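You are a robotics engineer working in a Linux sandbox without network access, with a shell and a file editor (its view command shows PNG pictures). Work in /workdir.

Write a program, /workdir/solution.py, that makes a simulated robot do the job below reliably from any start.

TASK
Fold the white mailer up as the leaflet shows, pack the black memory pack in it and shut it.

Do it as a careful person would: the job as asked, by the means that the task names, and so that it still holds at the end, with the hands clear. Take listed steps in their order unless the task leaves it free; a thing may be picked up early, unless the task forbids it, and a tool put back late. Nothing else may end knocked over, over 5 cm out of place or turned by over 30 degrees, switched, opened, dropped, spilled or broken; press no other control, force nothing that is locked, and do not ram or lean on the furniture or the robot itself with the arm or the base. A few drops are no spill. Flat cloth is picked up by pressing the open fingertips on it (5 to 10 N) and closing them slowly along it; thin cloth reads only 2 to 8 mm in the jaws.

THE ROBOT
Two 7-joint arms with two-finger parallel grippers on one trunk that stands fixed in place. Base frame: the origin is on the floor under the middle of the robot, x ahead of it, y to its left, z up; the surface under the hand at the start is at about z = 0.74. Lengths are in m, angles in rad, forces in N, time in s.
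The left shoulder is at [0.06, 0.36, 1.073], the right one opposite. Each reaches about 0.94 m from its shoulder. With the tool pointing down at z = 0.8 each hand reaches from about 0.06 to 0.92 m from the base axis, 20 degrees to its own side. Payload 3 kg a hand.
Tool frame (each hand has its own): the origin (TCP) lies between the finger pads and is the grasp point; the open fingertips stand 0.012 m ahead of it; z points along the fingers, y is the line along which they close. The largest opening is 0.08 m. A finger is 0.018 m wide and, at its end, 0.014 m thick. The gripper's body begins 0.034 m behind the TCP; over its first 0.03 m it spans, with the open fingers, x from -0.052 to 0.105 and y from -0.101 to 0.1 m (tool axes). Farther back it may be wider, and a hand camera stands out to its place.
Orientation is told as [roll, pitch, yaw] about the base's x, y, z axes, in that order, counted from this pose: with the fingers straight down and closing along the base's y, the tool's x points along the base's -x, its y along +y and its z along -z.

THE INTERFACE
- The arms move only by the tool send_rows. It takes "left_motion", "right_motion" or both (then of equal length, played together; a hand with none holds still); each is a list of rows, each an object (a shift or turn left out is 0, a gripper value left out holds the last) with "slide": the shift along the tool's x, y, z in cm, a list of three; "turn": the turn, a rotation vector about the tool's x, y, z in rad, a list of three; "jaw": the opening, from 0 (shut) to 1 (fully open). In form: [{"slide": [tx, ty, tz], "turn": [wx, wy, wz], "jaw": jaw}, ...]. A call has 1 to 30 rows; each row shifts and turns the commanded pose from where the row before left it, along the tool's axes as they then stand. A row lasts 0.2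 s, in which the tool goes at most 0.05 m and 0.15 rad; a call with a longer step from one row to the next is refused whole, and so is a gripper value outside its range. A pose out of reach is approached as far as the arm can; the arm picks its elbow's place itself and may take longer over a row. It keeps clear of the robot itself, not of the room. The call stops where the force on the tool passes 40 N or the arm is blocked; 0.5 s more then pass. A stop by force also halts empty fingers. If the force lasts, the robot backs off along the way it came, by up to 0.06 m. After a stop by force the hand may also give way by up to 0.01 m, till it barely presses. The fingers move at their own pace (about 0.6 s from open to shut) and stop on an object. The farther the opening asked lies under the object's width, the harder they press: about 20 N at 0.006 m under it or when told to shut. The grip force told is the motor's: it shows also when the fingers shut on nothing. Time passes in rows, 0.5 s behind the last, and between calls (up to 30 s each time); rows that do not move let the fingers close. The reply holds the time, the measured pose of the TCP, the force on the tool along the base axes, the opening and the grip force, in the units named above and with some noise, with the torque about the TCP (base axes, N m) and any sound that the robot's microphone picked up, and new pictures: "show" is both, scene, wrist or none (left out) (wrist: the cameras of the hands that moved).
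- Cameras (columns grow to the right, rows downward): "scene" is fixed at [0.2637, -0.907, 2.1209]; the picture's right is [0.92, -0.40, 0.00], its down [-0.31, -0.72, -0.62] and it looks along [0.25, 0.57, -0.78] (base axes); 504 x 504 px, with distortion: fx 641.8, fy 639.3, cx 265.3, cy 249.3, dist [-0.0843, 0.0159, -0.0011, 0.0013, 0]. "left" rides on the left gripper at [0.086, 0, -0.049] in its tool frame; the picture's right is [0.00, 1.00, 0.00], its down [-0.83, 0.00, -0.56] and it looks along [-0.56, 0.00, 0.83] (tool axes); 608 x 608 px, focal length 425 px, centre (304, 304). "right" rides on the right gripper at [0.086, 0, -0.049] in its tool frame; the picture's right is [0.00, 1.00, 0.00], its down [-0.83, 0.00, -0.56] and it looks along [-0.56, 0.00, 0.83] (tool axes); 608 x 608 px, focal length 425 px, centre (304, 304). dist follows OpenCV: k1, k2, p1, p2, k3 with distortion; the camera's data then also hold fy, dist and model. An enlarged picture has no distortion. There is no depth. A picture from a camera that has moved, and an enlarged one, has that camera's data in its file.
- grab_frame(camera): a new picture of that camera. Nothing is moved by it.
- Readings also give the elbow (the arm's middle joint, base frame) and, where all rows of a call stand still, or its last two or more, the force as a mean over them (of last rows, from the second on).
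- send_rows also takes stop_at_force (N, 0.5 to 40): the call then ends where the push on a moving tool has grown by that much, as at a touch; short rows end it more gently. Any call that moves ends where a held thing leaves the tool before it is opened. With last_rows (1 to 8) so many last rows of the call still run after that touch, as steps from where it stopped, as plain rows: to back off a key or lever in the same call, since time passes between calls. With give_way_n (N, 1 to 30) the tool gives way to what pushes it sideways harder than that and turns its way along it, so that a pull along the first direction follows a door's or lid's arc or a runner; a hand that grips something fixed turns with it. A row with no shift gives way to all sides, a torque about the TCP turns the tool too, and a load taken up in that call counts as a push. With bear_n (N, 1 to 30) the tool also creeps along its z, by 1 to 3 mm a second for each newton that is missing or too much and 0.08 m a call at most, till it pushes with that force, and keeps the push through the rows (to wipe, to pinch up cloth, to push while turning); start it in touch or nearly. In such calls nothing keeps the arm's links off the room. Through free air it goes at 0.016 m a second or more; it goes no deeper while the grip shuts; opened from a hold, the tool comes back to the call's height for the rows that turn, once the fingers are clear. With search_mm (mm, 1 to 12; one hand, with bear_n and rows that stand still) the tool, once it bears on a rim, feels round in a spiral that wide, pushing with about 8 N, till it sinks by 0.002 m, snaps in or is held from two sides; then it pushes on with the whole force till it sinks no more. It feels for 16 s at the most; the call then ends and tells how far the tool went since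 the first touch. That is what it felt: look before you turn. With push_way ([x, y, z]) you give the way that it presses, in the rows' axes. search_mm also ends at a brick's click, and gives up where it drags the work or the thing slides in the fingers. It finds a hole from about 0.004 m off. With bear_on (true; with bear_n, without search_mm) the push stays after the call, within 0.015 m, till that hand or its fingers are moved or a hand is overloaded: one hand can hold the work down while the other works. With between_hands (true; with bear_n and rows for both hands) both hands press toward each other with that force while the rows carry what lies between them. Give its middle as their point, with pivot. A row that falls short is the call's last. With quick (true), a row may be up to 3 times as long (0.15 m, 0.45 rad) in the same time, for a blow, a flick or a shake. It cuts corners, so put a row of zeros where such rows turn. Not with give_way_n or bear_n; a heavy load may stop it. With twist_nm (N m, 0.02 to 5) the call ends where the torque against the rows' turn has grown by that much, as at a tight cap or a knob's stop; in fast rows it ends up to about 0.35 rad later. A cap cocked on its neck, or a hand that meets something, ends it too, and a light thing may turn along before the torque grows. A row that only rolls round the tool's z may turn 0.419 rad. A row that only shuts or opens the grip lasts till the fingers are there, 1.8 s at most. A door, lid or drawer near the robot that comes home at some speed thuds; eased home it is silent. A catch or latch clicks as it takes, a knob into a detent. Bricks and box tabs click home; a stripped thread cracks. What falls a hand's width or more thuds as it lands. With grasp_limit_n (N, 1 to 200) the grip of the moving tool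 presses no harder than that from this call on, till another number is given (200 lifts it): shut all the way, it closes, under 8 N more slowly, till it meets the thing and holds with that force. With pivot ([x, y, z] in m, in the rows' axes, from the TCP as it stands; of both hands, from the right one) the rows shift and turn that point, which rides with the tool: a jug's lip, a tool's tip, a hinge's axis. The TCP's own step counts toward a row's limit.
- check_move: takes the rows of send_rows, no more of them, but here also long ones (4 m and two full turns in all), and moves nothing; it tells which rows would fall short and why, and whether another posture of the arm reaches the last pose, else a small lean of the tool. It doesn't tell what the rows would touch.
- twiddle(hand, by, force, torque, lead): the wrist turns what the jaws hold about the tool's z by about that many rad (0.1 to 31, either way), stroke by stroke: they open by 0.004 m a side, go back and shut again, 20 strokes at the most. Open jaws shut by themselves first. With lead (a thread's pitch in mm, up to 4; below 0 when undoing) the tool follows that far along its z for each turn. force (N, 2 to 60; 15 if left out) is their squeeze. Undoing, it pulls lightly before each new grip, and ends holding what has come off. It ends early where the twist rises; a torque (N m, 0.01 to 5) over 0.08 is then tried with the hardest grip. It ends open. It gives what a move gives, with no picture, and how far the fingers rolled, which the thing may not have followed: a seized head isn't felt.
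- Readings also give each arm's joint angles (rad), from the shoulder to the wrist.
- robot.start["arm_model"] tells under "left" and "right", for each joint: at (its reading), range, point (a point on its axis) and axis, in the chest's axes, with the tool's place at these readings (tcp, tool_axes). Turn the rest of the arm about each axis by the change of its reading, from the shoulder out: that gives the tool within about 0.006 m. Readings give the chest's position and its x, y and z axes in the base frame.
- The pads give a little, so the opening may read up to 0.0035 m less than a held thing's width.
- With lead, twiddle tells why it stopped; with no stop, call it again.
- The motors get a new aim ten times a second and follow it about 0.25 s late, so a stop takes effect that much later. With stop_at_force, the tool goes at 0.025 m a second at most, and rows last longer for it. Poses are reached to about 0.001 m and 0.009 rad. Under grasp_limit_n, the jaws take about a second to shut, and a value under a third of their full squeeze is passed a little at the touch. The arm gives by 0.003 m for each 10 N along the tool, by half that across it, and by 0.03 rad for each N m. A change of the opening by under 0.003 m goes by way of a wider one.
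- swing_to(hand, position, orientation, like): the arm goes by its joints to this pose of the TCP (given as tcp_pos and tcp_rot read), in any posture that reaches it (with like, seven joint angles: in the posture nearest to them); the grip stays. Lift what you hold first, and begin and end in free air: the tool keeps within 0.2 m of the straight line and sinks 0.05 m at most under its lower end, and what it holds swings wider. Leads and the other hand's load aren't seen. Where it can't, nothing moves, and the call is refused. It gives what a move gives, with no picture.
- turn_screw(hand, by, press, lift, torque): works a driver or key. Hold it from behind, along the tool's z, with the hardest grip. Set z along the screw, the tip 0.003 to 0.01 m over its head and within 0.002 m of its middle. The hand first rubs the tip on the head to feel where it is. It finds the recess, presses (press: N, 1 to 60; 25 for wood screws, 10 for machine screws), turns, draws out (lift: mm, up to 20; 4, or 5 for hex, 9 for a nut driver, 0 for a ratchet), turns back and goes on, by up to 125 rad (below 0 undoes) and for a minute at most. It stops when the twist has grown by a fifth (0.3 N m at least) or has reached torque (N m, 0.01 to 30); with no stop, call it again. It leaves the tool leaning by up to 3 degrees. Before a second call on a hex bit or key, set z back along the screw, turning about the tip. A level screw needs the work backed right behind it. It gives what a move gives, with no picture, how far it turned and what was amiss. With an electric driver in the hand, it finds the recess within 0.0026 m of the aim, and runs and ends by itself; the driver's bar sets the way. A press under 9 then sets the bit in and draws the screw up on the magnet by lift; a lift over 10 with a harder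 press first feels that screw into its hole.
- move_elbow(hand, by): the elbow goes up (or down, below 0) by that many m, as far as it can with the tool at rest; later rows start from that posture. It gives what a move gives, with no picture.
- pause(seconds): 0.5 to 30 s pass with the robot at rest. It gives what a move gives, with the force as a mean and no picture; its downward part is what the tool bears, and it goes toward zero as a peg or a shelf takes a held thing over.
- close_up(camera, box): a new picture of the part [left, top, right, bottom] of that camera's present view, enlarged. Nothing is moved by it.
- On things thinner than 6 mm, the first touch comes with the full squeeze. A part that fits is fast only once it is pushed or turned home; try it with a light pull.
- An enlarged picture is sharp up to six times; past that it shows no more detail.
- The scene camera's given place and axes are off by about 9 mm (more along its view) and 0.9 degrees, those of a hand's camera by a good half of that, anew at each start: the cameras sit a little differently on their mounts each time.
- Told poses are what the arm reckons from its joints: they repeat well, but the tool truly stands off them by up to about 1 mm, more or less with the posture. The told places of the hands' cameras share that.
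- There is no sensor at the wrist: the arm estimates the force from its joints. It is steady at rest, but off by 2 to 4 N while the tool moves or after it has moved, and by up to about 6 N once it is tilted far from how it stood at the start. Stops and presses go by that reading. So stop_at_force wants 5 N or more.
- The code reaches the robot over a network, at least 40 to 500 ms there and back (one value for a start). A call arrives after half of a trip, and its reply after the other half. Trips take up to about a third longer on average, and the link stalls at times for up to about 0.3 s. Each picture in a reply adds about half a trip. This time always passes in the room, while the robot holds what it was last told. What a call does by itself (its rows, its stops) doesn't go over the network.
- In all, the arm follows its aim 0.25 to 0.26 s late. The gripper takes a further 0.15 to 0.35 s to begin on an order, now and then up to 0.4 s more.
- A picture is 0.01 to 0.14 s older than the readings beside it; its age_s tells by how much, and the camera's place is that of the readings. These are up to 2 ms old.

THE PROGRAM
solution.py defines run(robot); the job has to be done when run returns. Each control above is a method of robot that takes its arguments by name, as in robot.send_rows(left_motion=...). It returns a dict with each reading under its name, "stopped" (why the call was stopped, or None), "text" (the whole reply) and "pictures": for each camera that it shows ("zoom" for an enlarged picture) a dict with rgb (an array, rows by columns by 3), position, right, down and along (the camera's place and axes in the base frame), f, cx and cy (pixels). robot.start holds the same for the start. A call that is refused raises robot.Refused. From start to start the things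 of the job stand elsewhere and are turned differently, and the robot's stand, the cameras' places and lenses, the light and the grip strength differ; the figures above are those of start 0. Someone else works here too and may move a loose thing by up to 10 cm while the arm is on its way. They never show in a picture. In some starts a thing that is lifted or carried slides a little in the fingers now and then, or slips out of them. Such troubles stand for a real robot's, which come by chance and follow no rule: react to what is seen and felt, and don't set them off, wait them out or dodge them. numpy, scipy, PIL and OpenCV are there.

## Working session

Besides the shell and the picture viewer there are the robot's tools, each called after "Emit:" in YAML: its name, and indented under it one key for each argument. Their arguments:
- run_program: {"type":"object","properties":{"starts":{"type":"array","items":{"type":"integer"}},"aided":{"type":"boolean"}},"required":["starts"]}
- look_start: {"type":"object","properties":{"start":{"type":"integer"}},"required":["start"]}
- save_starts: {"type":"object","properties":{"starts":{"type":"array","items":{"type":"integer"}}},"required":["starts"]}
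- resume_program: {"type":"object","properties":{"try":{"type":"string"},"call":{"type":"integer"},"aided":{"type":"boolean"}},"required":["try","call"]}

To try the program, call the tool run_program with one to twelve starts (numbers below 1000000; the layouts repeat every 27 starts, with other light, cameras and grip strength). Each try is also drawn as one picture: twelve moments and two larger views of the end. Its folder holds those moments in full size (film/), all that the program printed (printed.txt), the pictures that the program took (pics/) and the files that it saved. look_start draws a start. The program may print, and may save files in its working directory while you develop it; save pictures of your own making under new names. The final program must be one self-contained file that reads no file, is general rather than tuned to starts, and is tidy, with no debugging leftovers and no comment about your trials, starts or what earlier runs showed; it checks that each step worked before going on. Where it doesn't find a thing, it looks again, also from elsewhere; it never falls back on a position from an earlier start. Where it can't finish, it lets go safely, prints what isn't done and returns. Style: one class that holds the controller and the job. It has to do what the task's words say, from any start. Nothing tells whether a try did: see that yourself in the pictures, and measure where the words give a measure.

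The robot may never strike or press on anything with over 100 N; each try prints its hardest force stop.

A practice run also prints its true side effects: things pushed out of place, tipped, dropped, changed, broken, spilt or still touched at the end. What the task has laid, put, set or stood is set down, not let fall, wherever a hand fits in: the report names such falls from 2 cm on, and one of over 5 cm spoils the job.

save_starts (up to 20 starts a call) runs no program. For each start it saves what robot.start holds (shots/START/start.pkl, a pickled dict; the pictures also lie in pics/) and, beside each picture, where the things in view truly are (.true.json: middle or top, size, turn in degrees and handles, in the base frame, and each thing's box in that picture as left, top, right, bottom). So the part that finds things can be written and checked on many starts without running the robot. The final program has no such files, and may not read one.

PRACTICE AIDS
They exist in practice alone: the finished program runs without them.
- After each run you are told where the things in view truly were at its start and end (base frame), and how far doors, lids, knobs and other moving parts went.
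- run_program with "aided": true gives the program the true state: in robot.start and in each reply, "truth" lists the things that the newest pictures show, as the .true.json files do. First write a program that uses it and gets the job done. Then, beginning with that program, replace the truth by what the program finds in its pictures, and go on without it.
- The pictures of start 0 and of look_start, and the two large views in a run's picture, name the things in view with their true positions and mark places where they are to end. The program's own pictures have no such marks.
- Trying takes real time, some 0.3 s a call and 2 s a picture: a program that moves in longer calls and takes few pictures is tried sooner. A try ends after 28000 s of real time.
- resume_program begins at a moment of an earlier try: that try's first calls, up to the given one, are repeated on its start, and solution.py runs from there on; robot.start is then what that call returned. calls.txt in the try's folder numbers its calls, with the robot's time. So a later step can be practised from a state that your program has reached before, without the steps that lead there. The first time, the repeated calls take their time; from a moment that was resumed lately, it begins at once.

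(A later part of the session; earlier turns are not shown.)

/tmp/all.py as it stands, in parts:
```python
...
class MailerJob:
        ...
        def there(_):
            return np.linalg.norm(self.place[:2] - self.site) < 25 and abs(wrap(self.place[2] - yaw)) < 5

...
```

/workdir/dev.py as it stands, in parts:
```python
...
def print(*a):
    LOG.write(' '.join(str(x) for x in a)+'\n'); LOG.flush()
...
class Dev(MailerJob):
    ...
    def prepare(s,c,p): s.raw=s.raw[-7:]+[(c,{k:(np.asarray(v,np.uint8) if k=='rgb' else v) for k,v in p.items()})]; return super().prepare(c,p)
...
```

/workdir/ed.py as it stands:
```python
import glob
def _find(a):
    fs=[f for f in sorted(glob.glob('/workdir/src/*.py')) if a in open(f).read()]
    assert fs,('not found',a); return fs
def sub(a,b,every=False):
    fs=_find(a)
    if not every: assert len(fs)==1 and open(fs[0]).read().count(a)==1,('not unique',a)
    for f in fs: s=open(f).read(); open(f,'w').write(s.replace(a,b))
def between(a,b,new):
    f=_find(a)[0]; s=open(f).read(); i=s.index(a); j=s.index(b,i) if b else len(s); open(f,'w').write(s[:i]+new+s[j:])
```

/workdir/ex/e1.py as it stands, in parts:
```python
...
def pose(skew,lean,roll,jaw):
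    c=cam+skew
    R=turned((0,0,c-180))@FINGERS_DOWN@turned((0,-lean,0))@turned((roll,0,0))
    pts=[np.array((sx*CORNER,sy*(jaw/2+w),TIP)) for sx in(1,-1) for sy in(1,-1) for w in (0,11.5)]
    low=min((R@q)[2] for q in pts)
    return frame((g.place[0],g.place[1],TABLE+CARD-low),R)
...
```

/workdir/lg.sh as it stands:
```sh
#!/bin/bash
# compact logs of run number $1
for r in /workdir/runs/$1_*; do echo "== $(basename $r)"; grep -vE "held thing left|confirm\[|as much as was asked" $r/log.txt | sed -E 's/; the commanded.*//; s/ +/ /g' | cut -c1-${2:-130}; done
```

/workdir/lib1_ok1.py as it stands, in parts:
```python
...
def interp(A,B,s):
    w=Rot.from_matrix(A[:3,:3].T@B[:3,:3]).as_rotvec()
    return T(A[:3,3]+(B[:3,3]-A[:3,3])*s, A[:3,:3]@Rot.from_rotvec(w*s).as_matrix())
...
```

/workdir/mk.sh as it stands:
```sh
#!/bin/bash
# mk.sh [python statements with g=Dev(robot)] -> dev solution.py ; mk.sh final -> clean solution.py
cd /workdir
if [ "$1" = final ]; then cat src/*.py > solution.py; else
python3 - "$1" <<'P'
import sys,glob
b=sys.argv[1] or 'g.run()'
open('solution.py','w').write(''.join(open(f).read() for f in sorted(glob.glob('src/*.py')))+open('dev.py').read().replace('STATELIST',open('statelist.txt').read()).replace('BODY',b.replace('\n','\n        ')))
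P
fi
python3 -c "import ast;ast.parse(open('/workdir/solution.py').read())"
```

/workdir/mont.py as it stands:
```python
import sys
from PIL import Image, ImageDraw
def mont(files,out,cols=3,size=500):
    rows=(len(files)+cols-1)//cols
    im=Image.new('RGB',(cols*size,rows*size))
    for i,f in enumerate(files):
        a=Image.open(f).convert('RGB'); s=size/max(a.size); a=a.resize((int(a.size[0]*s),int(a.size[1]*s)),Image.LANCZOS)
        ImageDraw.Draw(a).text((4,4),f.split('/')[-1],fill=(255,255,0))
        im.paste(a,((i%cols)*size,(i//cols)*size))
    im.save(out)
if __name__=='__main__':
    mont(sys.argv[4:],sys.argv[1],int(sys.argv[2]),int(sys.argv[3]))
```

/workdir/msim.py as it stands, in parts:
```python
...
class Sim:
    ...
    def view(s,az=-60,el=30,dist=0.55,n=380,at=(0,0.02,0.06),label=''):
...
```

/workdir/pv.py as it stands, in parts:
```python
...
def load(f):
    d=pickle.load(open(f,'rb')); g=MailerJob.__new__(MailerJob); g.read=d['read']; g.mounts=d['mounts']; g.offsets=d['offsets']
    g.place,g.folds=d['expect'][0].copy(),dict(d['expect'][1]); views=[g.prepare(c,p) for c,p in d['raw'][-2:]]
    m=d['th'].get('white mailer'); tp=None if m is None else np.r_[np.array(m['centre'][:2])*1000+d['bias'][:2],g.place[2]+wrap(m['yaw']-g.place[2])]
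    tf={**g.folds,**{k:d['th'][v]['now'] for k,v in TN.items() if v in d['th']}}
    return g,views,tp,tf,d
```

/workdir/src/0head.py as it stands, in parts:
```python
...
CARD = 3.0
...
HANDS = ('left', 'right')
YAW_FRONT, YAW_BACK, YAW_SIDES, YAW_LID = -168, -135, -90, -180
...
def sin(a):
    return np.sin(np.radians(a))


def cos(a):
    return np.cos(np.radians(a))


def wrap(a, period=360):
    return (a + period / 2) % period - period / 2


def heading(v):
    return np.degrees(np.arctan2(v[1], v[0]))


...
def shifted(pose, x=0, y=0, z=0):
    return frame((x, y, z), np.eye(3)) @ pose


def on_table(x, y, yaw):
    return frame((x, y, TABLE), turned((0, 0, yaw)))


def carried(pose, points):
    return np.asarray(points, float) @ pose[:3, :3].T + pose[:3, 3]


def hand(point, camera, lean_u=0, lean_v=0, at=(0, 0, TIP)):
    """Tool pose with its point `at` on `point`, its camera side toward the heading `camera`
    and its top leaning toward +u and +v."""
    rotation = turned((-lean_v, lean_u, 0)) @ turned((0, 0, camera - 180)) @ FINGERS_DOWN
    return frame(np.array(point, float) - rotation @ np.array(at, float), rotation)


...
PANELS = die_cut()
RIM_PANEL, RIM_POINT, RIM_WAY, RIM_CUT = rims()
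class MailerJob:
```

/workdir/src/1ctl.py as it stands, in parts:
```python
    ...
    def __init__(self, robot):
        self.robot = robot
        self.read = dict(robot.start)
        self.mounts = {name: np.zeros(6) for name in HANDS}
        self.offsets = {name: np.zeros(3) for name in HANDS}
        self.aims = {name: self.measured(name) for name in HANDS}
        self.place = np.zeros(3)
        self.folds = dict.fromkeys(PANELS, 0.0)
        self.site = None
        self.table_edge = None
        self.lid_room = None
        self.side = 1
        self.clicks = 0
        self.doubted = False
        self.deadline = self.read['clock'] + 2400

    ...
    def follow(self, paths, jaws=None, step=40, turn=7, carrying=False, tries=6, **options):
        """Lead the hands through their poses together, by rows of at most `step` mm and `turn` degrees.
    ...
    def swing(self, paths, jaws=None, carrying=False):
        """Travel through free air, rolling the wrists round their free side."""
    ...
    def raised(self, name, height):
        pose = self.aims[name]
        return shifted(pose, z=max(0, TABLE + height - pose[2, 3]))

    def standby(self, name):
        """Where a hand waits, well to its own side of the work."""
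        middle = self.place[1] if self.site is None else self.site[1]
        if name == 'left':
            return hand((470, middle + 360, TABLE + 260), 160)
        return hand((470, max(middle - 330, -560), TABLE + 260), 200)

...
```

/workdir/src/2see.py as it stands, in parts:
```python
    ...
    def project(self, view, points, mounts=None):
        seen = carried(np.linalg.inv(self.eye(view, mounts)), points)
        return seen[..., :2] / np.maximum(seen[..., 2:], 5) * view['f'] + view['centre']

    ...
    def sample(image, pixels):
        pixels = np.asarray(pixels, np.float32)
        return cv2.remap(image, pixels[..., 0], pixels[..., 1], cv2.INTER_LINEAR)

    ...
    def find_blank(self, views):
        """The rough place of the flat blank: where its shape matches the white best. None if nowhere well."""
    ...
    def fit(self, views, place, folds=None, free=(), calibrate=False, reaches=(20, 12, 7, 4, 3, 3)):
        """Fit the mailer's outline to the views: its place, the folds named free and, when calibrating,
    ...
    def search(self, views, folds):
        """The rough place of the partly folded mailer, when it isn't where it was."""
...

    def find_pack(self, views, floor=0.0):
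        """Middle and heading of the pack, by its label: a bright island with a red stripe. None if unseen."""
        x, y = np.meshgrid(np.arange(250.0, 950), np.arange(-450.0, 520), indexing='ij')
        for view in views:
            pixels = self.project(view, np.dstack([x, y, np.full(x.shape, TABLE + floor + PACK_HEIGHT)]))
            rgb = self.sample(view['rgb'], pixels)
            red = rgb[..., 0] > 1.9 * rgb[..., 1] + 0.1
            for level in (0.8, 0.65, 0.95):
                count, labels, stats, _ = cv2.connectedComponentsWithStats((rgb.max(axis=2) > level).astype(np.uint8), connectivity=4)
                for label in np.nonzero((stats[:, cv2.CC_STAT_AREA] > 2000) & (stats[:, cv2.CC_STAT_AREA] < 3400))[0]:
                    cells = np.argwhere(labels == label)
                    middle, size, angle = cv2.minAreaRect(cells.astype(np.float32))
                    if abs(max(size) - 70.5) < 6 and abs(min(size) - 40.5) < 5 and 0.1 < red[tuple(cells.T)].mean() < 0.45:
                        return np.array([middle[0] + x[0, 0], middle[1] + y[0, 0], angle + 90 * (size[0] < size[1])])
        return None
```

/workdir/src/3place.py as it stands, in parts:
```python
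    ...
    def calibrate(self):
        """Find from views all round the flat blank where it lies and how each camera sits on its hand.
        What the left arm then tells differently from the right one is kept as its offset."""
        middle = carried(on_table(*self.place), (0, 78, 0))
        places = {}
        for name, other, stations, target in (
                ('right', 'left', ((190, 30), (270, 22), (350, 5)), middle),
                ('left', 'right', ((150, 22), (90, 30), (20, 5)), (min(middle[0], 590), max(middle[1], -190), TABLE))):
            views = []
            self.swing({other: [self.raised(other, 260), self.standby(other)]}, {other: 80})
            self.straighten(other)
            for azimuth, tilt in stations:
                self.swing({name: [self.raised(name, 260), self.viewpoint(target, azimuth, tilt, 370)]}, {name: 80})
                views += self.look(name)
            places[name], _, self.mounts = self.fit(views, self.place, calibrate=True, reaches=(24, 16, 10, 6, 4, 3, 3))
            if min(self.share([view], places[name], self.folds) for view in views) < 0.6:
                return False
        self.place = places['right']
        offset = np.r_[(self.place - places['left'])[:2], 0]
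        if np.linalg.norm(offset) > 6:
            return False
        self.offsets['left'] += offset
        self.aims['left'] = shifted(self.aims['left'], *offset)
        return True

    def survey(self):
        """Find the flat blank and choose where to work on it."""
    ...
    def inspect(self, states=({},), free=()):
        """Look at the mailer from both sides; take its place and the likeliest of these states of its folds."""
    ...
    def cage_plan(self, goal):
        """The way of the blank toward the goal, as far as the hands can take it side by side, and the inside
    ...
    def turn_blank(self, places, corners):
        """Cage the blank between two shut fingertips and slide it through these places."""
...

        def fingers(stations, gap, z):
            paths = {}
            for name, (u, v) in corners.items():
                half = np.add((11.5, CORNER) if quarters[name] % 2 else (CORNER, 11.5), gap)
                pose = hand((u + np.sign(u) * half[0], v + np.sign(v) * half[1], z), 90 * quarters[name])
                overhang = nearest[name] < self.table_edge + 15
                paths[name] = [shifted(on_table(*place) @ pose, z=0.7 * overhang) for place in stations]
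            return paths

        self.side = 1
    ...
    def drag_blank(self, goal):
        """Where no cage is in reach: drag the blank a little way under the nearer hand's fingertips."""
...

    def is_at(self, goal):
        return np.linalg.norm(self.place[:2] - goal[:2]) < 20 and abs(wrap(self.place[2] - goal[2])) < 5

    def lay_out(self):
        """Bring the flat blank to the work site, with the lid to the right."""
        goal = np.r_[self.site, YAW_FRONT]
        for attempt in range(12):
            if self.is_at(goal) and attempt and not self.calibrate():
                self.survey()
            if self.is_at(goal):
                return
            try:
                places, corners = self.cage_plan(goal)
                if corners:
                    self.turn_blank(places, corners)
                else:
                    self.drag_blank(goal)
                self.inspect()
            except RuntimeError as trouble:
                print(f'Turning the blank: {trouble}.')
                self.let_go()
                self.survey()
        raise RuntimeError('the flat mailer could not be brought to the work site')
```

```bash
cd /workdir && python3 - <<'E'
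from ed import *
sub("""        self.lid_room = None
""","""        self.lid_room = None
        self.snag = None
""")
sub("""    def find_pack(self, views, floor=0.0):""","""    def find_snag(self, views):
        \"\"\"Where a yellow cloth lies on the flat blank's rim, and the heading out from there. None if nowhere.\"\"\"
        points = carried(on_table(*self.place), np.c_[RIM_POINT, np.full(len(RIM_POINT), CARD)])
        red, green, blue = np.array([self.sample(view['rgb'], self.project(view, points)[None])[0] for view in views]).T
        covered = RIM_CUT & (((blue < 0.35 * green) & (green > 0.6 * red) & (green > 0.5)).sum(axis=1) > 1)
        if covered.sum() < 2:
            return None
        return points[covered].mean(axis=0), self.place[2] + heading(RIM_WAY[covered].sum(axis=0))

    def find_pack(self, views, floor=0.0):""")
sub("""        places = {}
        for name, other, stations, target in (""","""        places, all_views = {}, []
        for name, other, stations, target in (""")
sub("""                return False
        self.place = places['right']""","""                return False
            all_views += views
        self.place = places['right']""")
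sub("""        self.aims['left'] = shifted(self.aims['left'], *offset)
        return True""","""        self.aims['left'] = shifted(self.aims['left'], *offset)
        self.snag = self.find_snag(all_views)
        return True""")
sub("""                overhang = nearest[name] < self.table_edge + 15
                paths[name] = [shifted(on_table(*place) @ pose, z=0.7 * overhang) for place in stations]
            return paths
""","""                paths[name] = [over_edge(on_table(*place) @ pose) for place in stations]
            return paths
""")
sub("""        def fingers(stations, gap, z):
""","""        def over_edge(pose):
            \"\"\"A fingertip clears the table's edge, and beyond it goes lower, since a flap droops there.\"\"\"
            return shifted(pose, z=np.interp(pose[0, 3] - self.table_edge, (-45, -27, 15, 30), (-3.5, 0.7, 0.7, 0)))

        def fingers(stations, gap, z):
""")
sub("""    def is_at(self, goal):""","""    def free_blank(self):
        \"\"\"Nudge a cloth just off the blank's rim, so that it isn't dragged along, and look again.\"\"\"
        (point, way), self.snag = self.snag, None

        def at(out, z):
            return hand(point + (out * cos(way), out * sin(way), z), wrap(way - 210, 180) + 210)

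        self.swing({'left': [self.raised('left', 250), self.standby('left')]})
        self.swing({'right': [self.raised('right', 200), at(-30, 120), at(-30, 25)]}, {'right': 14})
        self.follow({'right': [at(-30, 1), at(7, 1), at(-5, 2)]}, step=4, stop_at_force=12)
        self.follow({'right': [self.raised('right', 80)]}, step=20)
        if not self.calibrate():
            self.survey()

    def is_at(self, goal):""")
between("""        goal = np.r_[self.site, YAW_FRONT]
        for attempt in range(12):""","""            except RuntimeError as trouble:
                print(f'Turning the blank""","""        goal, slipped = np.r_[self.site, YAW_FRONT], False
        for attempt in range(14):
            if self.is_at(goal) and attempt and not self.calibrate():
                self.survey()
            if self.is_at(goal):
                return
            try:
                if self.snag is not None and attempt < 2:
                    self.free_blank()
                    continue
                places, corners = self.cage_plan(goal)
                caged = corners and not (slipped and abs(wrap(goal[2] - self.place[2])) < 20)
                if caged:
                    self.turn_blank(places, corners)
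                else:
                    self.drag_blank(goal)
                self.inspect()
                slipped = caged and np.linalg.norm((self.place - places[-1])[:2]) > 15
""")
E
sed -n '/def lay_out/,$p' src/3place.py; cat pv.py; cat > sn.py <<'E'
from pv import *
import json,glob,re
from PIL import Image
def V(g,f):
    j=json.load(open(f)); j['rgb']=np.array(Image.open(f[:-4]+'png'))[...,:3]; return g.prepare('left' if 'left' in f else 'right',j)
def one(r):
    g=MailerJob.__new__(MailerJob); g.read={'left_opening':.08,'right_opening':.08}; g.mounts={h:np.zeros(6) for h in HANDS}; g.offsets={h:np.zeros(3) for h in HANDS}; g.folds=dict.fromkeys(PANELS,0.0)
    fs=[f for f in sorted(glob.glob(r+'/pics/*.json')) if re.search(r'\d+_(left|right).json',f) and '/000' not in f][:10]
    vs=[V(g,f) for f in fs]; p=g.find_blank(vs[:4]); p=g.fit(vs[:4],p)[0]
    for k in (vs[7:10],vs[4:7]): p,_,g.mounts=g.fit(k,p,calibrate=True,reaches=(24,16,10,6,4,3,3))
    g.place=p; return r,p,g.find_snag(vs[4:])
import multiprocessing as mp
with mp.Pool(4) as P:
    for x in P.imap(one,sorted(glob.glob('runs/05[1-3]_*')+glob.glob('runs/04[89]_*'))): print(*x)
E
./mk.sh final; timeout 300 python3 sn.py
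```

```text
    def lay_out(self):
        """Bring the flat blank to the work site, with the lid to the right."""
        goal, slipped = np.r_[self.site, YAW_FRONT], False
        for attempt in range(14):
            if self.is_at(goal) and attempt and not self.calibrate():
                self.survey()
            if self.is_at(goal):
                return
            try:
                if self.snag is not None and attempt < 2:
                    self.free_blank()
                    continue
                places, corners = self.cage_plan(goal)
                caged = corners and not (slipped and abs(wrap(goal[2] - self.place[2])) < 20)
                if caged:
                    self.turn_blank(places, corners)
                else:
                    self.drag_blank(goal)
                self.inspect()
                slipped = caged and np.linalg.norm((self.place - places[-1])[:2]) > 15
            except RuntimeError as trouble:
                print(f'Turning the blank: {trouble}.')
                self.let_go()
                self.survey()
        raise RuntimeError('the flat mailer could not be brought to the work site')
import pickle,glob,numpy as np,cv2,importlib.util,sys,os
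src=''.join(open(f).read() for f in sorted(glob.glob('/workdir/src/*.py'))); M={}; exec(src,M); globals().update({k:v for k,v in M.items() if not k.startswith('__')})
np.set_printoptions(precision=1,suppress=True,linewidth=200)
TN={'front':'front wall','back':'back wall','lid':'lid','tuck':'tuck flap'}
for _m,_w in(('+','right'),('-','left')):
    for _a,_b in(('front ear','front ear'),('back ear','back ear'),('outer','outer wall'),('top','wall top'),('inner','inner wall'),('wing','lid wing')): TN[_a+_m]=_w+' '+_b
def load(f):
    d=pickle.load(open(f,'rb')); g=MailerJob.__new__(MailerJob); g.read=d['read']; g.mounts=d['mounts']; g.offsets=d['offsets']
    g.place,g.folds=d['expect'][0].copy(),dict(d['expect'][1]); views=[g.prepare(c,p) for c,p in d['raw'][-2:]]
    m=d['th'].get('white mailer'); tp=None if m is None else np.r_[np.array(m['centre'][:2])*1000+d['bias'][:2],g.place[2]+wrap(m['yaw']-g.place[2])]
    tf={**g.folds,**{k:d['th'][v]['now'] for k,v in TN.items() if v in d['th']}}
    return g,views,tp,tf,d
runs/048_start271 [ 516.1 -162.6 -112.3] None
runs/048_start272 [535.8 -92.1 -69.5] None
runs/048_start273 [ 609.2 -178.8  151.8] None
runs/048_start276 [ 615.5 -159.1 -118.5] None
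runs/049_start277 [ 498.5  -76.5 -103.2] None
runs/049_start278 [ 530.9  -34.2 -175.5] None
runs/049_start299 [535.2 -92.4 -69.2] None
runs/049_start303 [ 616.2 -157.7 -118.9] None
runs/051_start280 [575.5  22.9 162.6] None
runs/051_start281 [ 524.8 -168.2  160.1] None
runs/051_start284 [ 626.9 -258.9   45.2] None
runs/051_start305 [ 531.9  -33.  -175.9] None
runs/052_start282 [ 470.8 -123.5  -99.1] None
runs/052_start285 [ 613.5 -209.5 -122.3] None
runs/052_start286 [ 533.9 -227.   -69.1] None
runs/052_start287 [ 591.6 -177.   174.6] None
runs/053_start288 [ 570.   -38.3 -142.9] None
runs/053_start289 [ 524.1 -202.2  161.7] None
runs/053_start292 [ 597.2 -252.3 -149.9] (array([ 680.3, -509.8,  743. ]), np.float64(-73.16432158308619))
runs/053_start312 [ 613.7 -209.5 -122.8] None
```

```bash
cd /workdir && ./mk.sh "g.survey(); g.park_pack(); g.lay_out()"
```

```text
(no output)
```

Emit:
run_program:
  starts: [292,312,318,320]
  aided: true

```text
start 292: the program ran to its end; ended at 284 s after 158 calls; force stops 0; side effects: none; picture: runs/054_start292/film.png
truly, at the start (base frame, m): white mailer middle [0.597, -0.253, 0.742], turned -150.0 degrees; black memory pack middle [0.535, 0.048, 0.753], turned -29.0 degrees; white mailer inside top [0.599, -0.256, 0.743], turned -150.0 degrees; white mailer right back ear middle [0.539, -0.381, 0.742], turned to -0.0 degrees (shut 90.0, open 0.0); white mailer right lid wing middle [0.592, -0.447, 0.742], turned to -0.0 degrees (shut 90.0, open 0.0); white mailer right outer wall middle [0.493, -0.313, 0.742], turned to -0.0 degrees (shut 90.0, open 0.0); white mailer right wall top middle [0.467, -0.328, 0.742], turned to -0.0 degrees (shut 90.0, open 0.0); white mailer right inner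 wall middle [0.442, -0.343, 0.742], turned to -0.0 degrees (shut 90.0, open 0.0); white mailer back wall middle [0.639, -0.325, 0.742], turned to 0.1 degrees (shut 90.0, open 0.0); white mailer lid middle [0.679, -0.396, 0.742], turned to 0.2 degrees (shut 90.0, open 0.0); white mailer tuck flap middle [0.718, -0.463, 0.743], turned to 0.0 degrees (shut 90.0, open 0.0); microswitch middle [0.495, 0.278, 0.745], turned -97.0 degrees; white mailer right front ear middle [0.457, -0.24, 0.742], turned to -0.0 degrees (shut 90.0, open 0.0); grey cloth tray middle [0.44, -0.592, 0.753], turned -90.0 degrees; microswitch middle [0.546, 0.278, 0.745], turned -93.0 degrees; yellow polishing cloth middle [0.692, -0.596, 0.761], its own corners [[0.6, -0.555, 0.747], [0.617, -0.627, 0.753], [0.757, -0.594, 0.741], [0.681, -0.484, 0.741]], 23% lying open
truly, at the end (base frame, m): white mailer middle [0.553, -0.161, 0.742], turned -168.0 degrees; white mailer inside top [0.554, -0.165, 0.743], turned -168.0 degrees; white mailer back wall middle [0.57, -0.242, 0.742], turned to 0.0 degrees (shut 90.0, open 0.0); grey cloth tray middle [0.44, -0.592, 0.753], turned -90.0 degrees; white mailer right back ear middle [0.458, -0.264, 0.742], turned to 0.0 degrees (shut 90.0, open 0.0); white mailer front wall middle [0.536, -0.08, 0.742], turned to 0.0 degrees (shut 90.0, open 0.0); white mailer right outer wall middle [0.436, -0.185, 0.742], turned to 0.0 degrees (shut 90.0, open 0.0); white mailer right lid wing middle [0.488, -0.344, 0.742], turned to 0.0 degrees (shut 90.0, open 0.0); white mailer lid middle [0.587, -0.322, 0.742], turned to -0.0 degrees (shut 90.0, open 0.0); white mailer left back ear middle [0.682, -0.218, 0.742], turned to 0.0 degrees (shut 90.0, open 0.0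); white mailer left outer wall middle [0.671, -0.136, 0.742], turned to -0.0 degrees (shut 90.0, open 0.0); white mailer tuck flap middle [0.602, -0.398, 0.742], turned to 0.5 degrees (shut 90.0, open 0.0); white mailer right wall top middle [0.406, -0.191, 0.742], turned to -0.0 degrees (shut 90.0, open 0.0); white mailer right front ear middle [0.424, -0.104, 0.742], turned to 0.1 degrees (shut 90.0, open 0.0); white mailer left wall top middle [0.7, -0.13, 0.742], turned to 0.1 degrees (shut 90.0, open 0.0); white mailer left front ear middle [0.649, -0.058, 0.742], turned to 0.0 degrees (shut 90.0, open 0.0)
truly, parts that move: white mailer right back ear turns from 90 (shut) to 0 (open) degrees: -0 at the start, -0 to -0 on the way, 0 at the end; white mailer right lid wing turns from 90 (shut) to 0 (open) degrees: -0 at the start, -0.1 to -0 on the way, 0 at the end; white mailer right outer wall turns from 90 (shut) to 0 (open) degrees: -0 at the start, -0 to -0 on the way, 0 at the end; white mailer right wall top turns from 90 (shut) to 0 (open) degrees: -0 at the start, -0 to -0 on the way, -0 at the end; white mailer right inner wall turns from 90 (shut) to 0 (open) degrees: -0 at the start, -0 to -0 on the way, -0 at the end; white mailer back wall turns from 90 (shut) to 0 (open) degrees: 0.1 at the start, 0 to 0.1 on the way, 0 at the end; white mailer lid turns from 90 (shut) to 0 (open) degrees: 0.2 at the start, -0 to 0.5 on the way, -0 at the end; white mailer tuck flap turns from 90 (shut) to 0 (open) degrees: 0 at the start, 0 to 0.5 on the way, 0.5 at the end

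start 312: the program ran to its end; ended at 172 s after 99 calls; force stops 0; side effects: none; picture: runs/054_start312/film.png
truly, at the start (base frame, m): white mailer middle [0.614, -0.21, 0.741], turned -123.0 degrees; black memory pack middle [0.605, 0.102, 0.753], turned -60.0 degrees; white mailer inside top [0.617, -0.212, 0.743], turned -123.0 degrees; white mailer right wall top middle [0.533, -0.336, 0.741], turned to 0.0 degrees (shut 90.0, open 0.0); white mailer right inner wall middle [0.517, -0.361, 0.741], turned to 0.0 degrees (shut 90.0, open 0.0); white mailer right outer wall middle [0.549, -0.311, 0.741], turned to -0.0 degrees (shut 90.0, open 0.0); white mailer right back ear middle [0.621, -0.35, 0.741], turned to 0.0 degrees (shut 90.0, open 0.0); white mailer right front ear middle [0.483, -0.263, 0.741], turned to -0.0 degrees (shut 90.0, open 0.0); white mailer left front ear middle [0.606, -0.069, 0.741], turned to -0.0 degrees (shut 90.0, open 0.0); white mailer right lid wing middle [0.699, -0.384, 0.741], turned to 0.0 degrees (shut 90.0, open 0.0); white mailer back wall middle [0.684, -0.254, 0.741], turned to -0.0 degrees (shut 90.0, open 0.0); white mailer front wall middle [0.544, -0.165, 0.741], turned to 0.0 degrees (shut 90.0, open 0.0); microswitch middle [0.595, 0.228, 0.745], turned -97.0 degrees; microswitch middle [0.646, 0.228, 0.745], turned -93.0 degrees; white mailer lid middle [0.752, -0.298, 0.741], turned to -0.0 degrees (shut 90.0, open 0.0); white mailer left wall top middle [0.694, -0.083, 0.741], turned to 0.0 degrees (shut 90.0, open 0.0)
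truly, at the end (base frame, m): white mailer middle [0.556, -0.212, 0.742], turned -167.0 degrees; black memory pack middle [0.63, 0.117, 0.753], turned 0.0 degrees; white mailer inside top [0.556, -0.216, 0.743], turned -167.0 degrees; white mailer front wall middle [0.537, -0.132, 0.742], turned to 0.1 degrees (shut 90.0, open 0.0); grey cloth tray middle [0.54, -0.642, 0.753], turned -90.0 degrees; white mailer back wall middle [0.574, -0.293, 0.742], turned to -0.1 degrees (shut 90.0, open 0.0); white mailer left outer wall middle [0.673, -0.186, 0.742], turned to 0.0 degrees (shut 90.0, open 0.0); white mailer right outer wall middle [0.439, -0.239, 0.741], turned to -1.4 degrees (shut 90.0, open 0.0); white mailer right lid wing middle [0.494, -0.396, 0.742], turned to 0.1 degrees (shut 90.0, open 0.0); white mailer left front ear middle [0.649, -0.107, 0.742], turned to 0.0 degrees (shut 90.0, open 0.0); white mailer right front ear middle [0.426, -0.158, 0.742], turned to -0.0 degrees (shut 90.0, open 0.0); white mailer tuck flap middle [0.609, -0.448, 0.742], turned to 0.0 degrees (shut 90.0, open 0.0); white mailer left wall top middle [0.702, -0.179, 0.742], turned to -0.1 degrees (shut 90.0, open 0.0); white mailer left back ear middle [0.685, -0.266, 0.742], turned to 0.0 degrees (shut 90.0, open 0.0); white mailer right back ear middle [0.462, -0.317, 0.742], turned to 0.1 degrees (shut 90.0, open 0.0); white mailer right wall top middle [0.409, -0.246, 0.74], turned to -0.0 degrees (shut 90.0, open 0.0)
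truly, parts that move: white mailer right wall top turns from 90 (shut) to 0 (open) degrees: 0 at the start, 0 to 0 on the way, -0 at the end; white mailer right inner wall turns from 90 (shut) to 0 (open) degrees: 0 at the start, 0 to 0 on the way, -0 at the end; white mailer right outer wall turns from 90 (shut) to 0 (open) degrees: -0 at the start, -1.4 to -0 on the way, -1.4 at the end; white mailer right back ear turns from 90 (shut) to 0 (open) degrees: 0 at the start, 0 to 0.1 on the way, 0.1 at the end; white mailer right front ear turns from 90 (shut) to 0 (open) degrees: -0 at the start, -0 to -0 on the way, -0 at the end; white mailer left front ear turns from 90 (shut) to 0 (open) degrees: -0 at the start, -0 to -0 on the way, 0 at the end; white mailer right lid wing turns from 90 (shut) to 0 (open) degrees: 0 at the start, 0 to 0.1 on the way, 0.1 at the end; white mailer back wall turns from 90 (shut) to 0 (open) degrees: -0 at the start, -0.1 to -0 on the way, -0.1 at the end

start 318: the program ran to its end; ended at 145 s after 88 calls; force stops 2, the hardest at 40 N; side effects: none; picture: runs/054_start318/film.png
truly, at the start (base frame, m): white mailer middle [0.507, -0.101, 0.741], turned -91.0 degrees; black memory pack middle [0.454, 0.156, 0.753], turned 110.0 degrees; white mailer inside top [0.511, -0.101, 0.743], turned -91.0 degrees; white mailer right inner wall middle [0.504, -0.28, 0.741], turned to 0.0 degrees (shut 90.0, open 0.0); white mailer right wall top middle [0.505, -0.251, 0.741], turned to 0.0 degrees (shut 90.0, open 0.0); white mailer right back ear middle [0.587, -0.217, 0.741], turned to 0.0 degrees (shut 90.0, open 0.0); white mailer right outer wall middle [0.505, -0.221, 0.741], turned to -0.0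 degrees (shut 90.0, open 0.0); yellow polishing cloth middle [0.692, -0.496, 0.761], its own corners [[0.599, -0.455, 0.747], [0.617, -0.527, 0.753], [0.757, -0.494, 0.741], [0.681, -0.384, 0.741]], 23% lying open; white mailer right lid wing middle [0.671, -0.205, 0.741], turned to 0.0 degrees (shut 90.0, open 0.0); grey cloth tray middle [0.44, -0.492, 0.753], turned -90.0 degrees; white mailer right front ear middle [0.424, -0.214, 0.741], turned to -0.0 degrees (shut 90.0, open 0.0); white mailer left inner wall middle [0.51, 0.078, 0.741], turned to 0.0 degrees (shut 90.0, open 0.0); white mailer left wall top middle [0.51, 0.049, 0.741], turned to 0.0 degrees (shut 90.0, open 0.0); microswitch middle [0.546, 0.378, 0.745], turned -93.0 degrees; microswitch middle [0.495, 0.378, 0.745], turned -97.0 degrees; white dust washer middle [0.613, 0.362, 0.746], turned 90.0 degrees
truly, at the end (base frame, m): white mailer middle [0.547, -0.064, 0.742], turned -167.0 degrees; black memory pack middle [0.619, 0.266, 0.753], turned -180.0 degrees; white mailer inside top [0.548, -0.068, 0.743], turned -167.0 degrees; white mailer back wall middle [0.565, -0.145, 0.742], turned to -0.0 degrees (shut 90.0, open 0.0); grey cloth tray middle [0.44, -0.492, 0.753], turned -90.0 degrees; white mailer lid middle [0.582, -0.224, 0.742], turned to 0.0 degrees (shut 90.0, open 0.0); white mailer right back ear middle [0.453, -0.168, 0.742], turned to 0.2 degrees (shut 90.0, open 0.0); white mailer right lid wing middle [0.484, -0.247, 0.742], turned to 0.2 degrees (shut 90.0, open 0.0); white mailer right outer wall middle [0.43, -0.09, 0.742], turned to 0.2 degrees (shut 90.0, open 0.0); white mailer left back ear middle [0.676, -0.119, 0.742], turned to 0.0 degrees (shut 90.0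, open 0.0); white mailer tuck flap middle [0.599, -0.3, 0.742], turned to 0.1 degrees (shut 90.0, open 0.0); white mailer left lid wing middle [0.682, -0.203, 0.742], turned to 0.0 degrees (shut 90.0, open 0.0); white mailer right wall top middle [0.4, -0.096, 0.742], turned to 0.0 degrees (shut 90.0, open 0.0); white mailer left outer wall middle [0.664, -0.038, 0.742], turned to 0.0 degrees (shut 90.0, open 0.0); white mailer front wall middle [0.529, 0.017, 0.742], turned to 0.0 degrees (shut 90.0, open 0.0); white mailer right inner wall middle [0.372, -0.103, 0.742], turned to 0.0 degrees (shut 90.0, open 0.0)
truly, parts that move: white mailer right inner wall turns from 90 (shut) to 0 (open) degrees: 0 at the start, 0 to 0 on the way, 0 at the end; white mailer right wall top turns from 90 (shut) to 0 (open) degrees: 0 at the start, 0 to 0 on the way, 0 at the end; white mailer right back ear turns from 90 (shut) to 0 (open) degrees: 0 at the start, 0 to 0.2 on the way, 0.2 at the end; white mailer right outer wall turns from 90 (shut) to 0 (open) degrees: -0 at the start, -0 to 0.2 on the way, 0.2 at the end; white mailer right lid wing turns from 90 (shut) to 0 (open) degrees: 0 at the start, 0 to 0.2 on the way, 0.2 at the end; white mailer right front ear turns from 90 (shut) to 0 (open) degrees: -0 at the start, -0 to 0.2 on the way, 0.2 at the end; white mailer left inner wall turns from 90 (shut) to 0 (open) degrees: 0 at the start, 0 to 0.2 on the way, 0.2 at the end; white mailer left wall top turns from 90 (shut) to 0 (open) degrees: 0 at the start, -0.1 to 0 on the way, -0.1 at the end

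start 320: the program ran to its end; ended at 154 s after 85 calls; force stops 0; side effects: none; picture: runs/054_start320/film.png
truly, at the start (base frame, m): white mailer middle [0.487, -0.066, 0.741], turned -118.0 degrees; black memory pack middle [0.462, 0.175, 0.753], turned 152.0 degrees; white mailer inside top [0.491, -0.068, 0.743], turned -118.0 degrees; white mailer right back ear middle [0.507, -0.206, 0.741], turned to 0.0 degrees (shut 90.0, open 0.0); white mailer right lid wing middle [0.587, -0.233, 0.741], turned to 0.0 degrees (shut 90.0, open 0.0); white mailer back wall middle [0.561, -0.105, 0.741], turned to -0.0 degrees (shut 90.0, open 0.0); white mailer right outer wall middle [0.432, -0.173, 0.741], turned to -0.0 degrees (shut 90.0, open 0.0); white mailer lid middle [0.633, -0.142, 0.741], turned to -0.0 degrees (shut 90.0, open 0.0); white mailer right wall top middle [0.418, -0.199, 0.741], turned to 0.0 degrees (shut 90.0, open 0.0); white mailer right inner wall middle [0.404, -0.225, 0.741], turned to 0.0 degrees (shut 90.0, open 0.0); white mailer left inner wall middle [0.57, 0.093, 0.741], turned to 0.0 degrees (shut 90.0, open 0.0); white mailer tuck flap middle [0.702, -0.178, 0.741], turned to -0.0 degrees (shut 90.0, open 0.0); white dust washer middle [0.563, 0.362, 0.746], turned 90.0 degrees; white mailer left wall top middle [0.557, 0.067, 0.741], turned to 0.0 degrees (shut 90.0, open 0.0); white mailer right front ear middle [0.362, -0.13, 0.741], turned to -0.0 degrees (shut 90.0, open 0.0); white mailer left outer wall middle [0.543, 0.04, 0.741], turned to -0.0 degrees (shut 90.0, open 0.0)
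truly, at the end (base frame, m): white mailer middle [0.52, -0.065, 0.742], turned -167.0 degrees; black memory pack middle [0.59, 0.266, 0.753], turned 180.0 degrees; white mailer inside top [0.521, -0.069, 0.743], turned -167.0 degrees; white mailer back wall middle [0.538, -0.146, 0.742], turned to -0.0 degrees (shut 90.0, open 0.0); grey cloth tray middle [0.39, -0.492, 0.753], turned -90.0 degrees; white mailer lid middle [0.556, -0.225, 0.742], turned to 0.0 degrees (shut 90.0, open 0.0); white mailer right back ear middle [0.426, -0.17, 0.742], turned to 0.2 degrees (shut 90.0, open 0.0); white mailer tuck flap middle [0.573, -0.301, 0.742], turned to 0.0 degrees (shut 90.0, open 0.0); white mailer right lid wing middle [0.458, -0.249, 0.742], turned to 0.1 degrees (shut 90.0, open 0.0); white mailer right outer wall middle [0.403, -0.091, 0.742], turned to 0.2 degrees (shut 90.0, open 0.0); white mailer left back ear middle [0.65, -0.119, 0.742], turned to 0.0 degrees (shut 90.0, open 0.0); white mailer left lid wing middle [0.655, -0.204, 0.742], turned to 0.0 degrees (shut 90.0, open 0.0); yellow polishing cloth middle [0.642, -0.496, 0.761], its own corners [[0.549, -0.455, 0.747], [0.567, -0.527, 0.753], [0.707, -0.494, 0.741], [0.631, -0.384, 0.741]], 23% lying open; white mailer right wall top middle [0.374, -0.098, 0.742], turned to 0.0 degrees (shut 90.0, open 0.0); white mailer left outer wall middle [0.637, -0.039, 0.742], turned to -0.0 degrees (shut 90.0, open 0.0); white mailer front wall middle [0.502, 0.016, 0.742], turned to 0.0 degrees (shut 90.0, open 0.0)
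truly, parts that move: white mailer right back ear turns from 90 (shut) to 0 (open) degrees: 0 at the start, 0 to 0.2 on the way, 0.2 at the end; white mailer right lid wing turns from 90 (shut) to 0 (open) degrees: 0 at the start, 0 to 0.1 on the way, 0.1 at the end; white mailer back wall turns from 90 (shut) to 0 (open) degrees: -0 at the start, -0 to -0 on the way, -0 at the end; white mailer right outer wall turns from 90 (shut) to 0 (open) degrees: -0 at the start, -0 to 0.2 on the way, 0.2 at the end; white mailer lid turns from 90 (shut) to 0 (open) degrees: -0 at the start, -0 to -0 on the way, 0 at the end; white mailer right wall top turns from 90 (shut) to 0 (open) degrees: 0 at the start, 0 to 0 on the way, 0 at the end; white mailer right inner wall turns from 90 (shut) to 0 (open) degrees: 0 at the start, 0 to 0 on the way, -0 at the end; white mailer left inner wall turns from 90 (shut) to 0 (open) degrees: 0 at the start, 0 to 0.2 on the way, 0.2 at the end
```

```bash
cd /workdir && ./mk.sh final; ./lg.sh 054 2>&1 | cut -c1-200 | head -80; python3 mont.py v/c2.png 4 380 $(ls runs/054_start292/pics/*right.png | sed -n '5,20p')
```

```text
== 054_start292
[29] cal True [0.96, 0.95, 0.97, 0.98, 0.95, 0.98] [-3.5 -1.4 0. ] err [0.1 0.6 0. ] tilt 0 | 
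site [ 550. -161.] edge 374.0 lid 695.0
 [33] pack [534.9 47.8 150.9] err [-0.1 -0.2 -0.1]
 [36] pack [535.2 47.3 150.9] err [ 0.2 -0.7 -0.1]
 [48] pack [619.5 169. 180. ] err [-1.5 0. 1. ]
[73] cal True [0.95, 0.95, 0.97, 0.98, 0.96, 0.98] [-3.7 -1.5 0. ] err [-0.8 0.8 -0.3] tilt 0 | 
[98] cal True [0.96, 0.91, 0.96, 0.98, 0.97, 0.98] [-3.3 -1.2 0. ] err [-0.2 0.7 0.1] tilt 0 | 
[111] 198s [ 586.4 -247.5 -149.7] [0.3, 0.98] clicks 0 err [-0.6 0.5 0.3] tilt 0 | 
[123] 222s [ 566.8 -208.2 -149.4] [0.98] clicks 0 err [-1.2 0.8 0.6] tilt 0 | 
[138] 251s [ 552.3 -160.3 -168. ] [0.99] clicks 0 err [-0.7 0.7 -0. ] tilt 0 | 
[158] cal True [0.98, 0.98, 0.98, 0.98, 0.98, 0.98] [-3.4 -0.7 0. ] err [-0.6 0.7 -0.1] tilt 0 | 
== 054_start312
[29] cal True [0.99, 0.98, 0.98, 0.98, 0.98, 0.98] [ 1.6 -0.7 0. ] err [-0.4 0.5 0.2] tilt 0 | 
site [ 559. -213.] edge 474.0 lid 653.0
 [33] pack [605.7 102.3 119.7] err [ 0.7 0.3 -0.3]
 [36] pack [605.8 101.5 120.1] err [ 0.8 -0.5 0.1]
 [48] pack [630.5 117.5 180. ] err [0.5 0.5 0. ]
[64] 107s [ 556.6 -166.4 -167.8] [0.98] clicks 0 err [-0.4 0.6 0.2] tilt 0 | 
[79] 135s [ 555.5 -211.6 -167.4] [0.98] clicks 0 err [-0.5 0.4 -0.4] tilt 0 | 
[99] cal True [0.98, 0.98, 0.98, 0.98, 0.97, 0.97] [ 1.8 -1.2 0. ] err [-0.4 -0.1 -0.5] tilt 0 | 
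== 054_start318
[29] cal True [0.99, 0.99, 0.98, 0.99, 0.99, 0.98] [ 1.7 -0.9 0. ] err [ 0.6 -0.9 0.1] tilt 0 | 
site [550. -65.] edge 374.0 lid 517.0
 [33] pack [454. 154.9 109.7] err [-0. -1.1 -0.3]
 [36] pack [492.7 193.5 111.4] err [ 0.7 -1.5 -0.6]
 [39] pack [493. 194.1 111.6] err [ 1. -0.9 -0.4]
 [51] pack [619. 263.5 180. ] err [ 0. -2.5 0. ]
 [59] turn_blank:803 stopped in row 26 (left hand): JOLT at 40 N 
 [60] turn_blank:803 stopped in row 10 (left hand): JOLT at 40 N 
[68] 110s [ 547. -64.6 -167.5] [0.98] clicks 0 err [-0. -0.6 -0.5] tilt 0 | 
[88] cal True [0.98, 0.98, 0.98, 0.98, 0.98, 0.98] [ 0.9 -0.9 0. ] err [-0.6 -1. -0.2] tilt 0 | 
== 054_start320
[29] cal True [0.99, 0.99, 0.98, 0.99, 0.99, 1.0] [-1.8 -1. 0. ] err [ 0.2 0.9 -0.3] tilt 0 | 
site [519. -65.] edge 326.0 lid 513.0
 [33] pack [461.6 176. 151.2] err [-0.4 1. -0.8]
 [36] pack [461.7 174.7 151.2] err [-0.3 -0.3 -0.8]
 [48] pack [589.5 266. 180. ] err [-0.5 0. 0. ]
[64] 111s [ 519.5 -64.3 -168. ] [0.98] clicks 0 err [-0.5 0.7 -1. ] tilt 0 | 
[85] cal True [0.98, 0.98, 0.98, 0.98, 0.98, 0.98] [-1.4 -1.4 0. ] err [ 0.4 0.6 -0.9] tilt 0 | 
```

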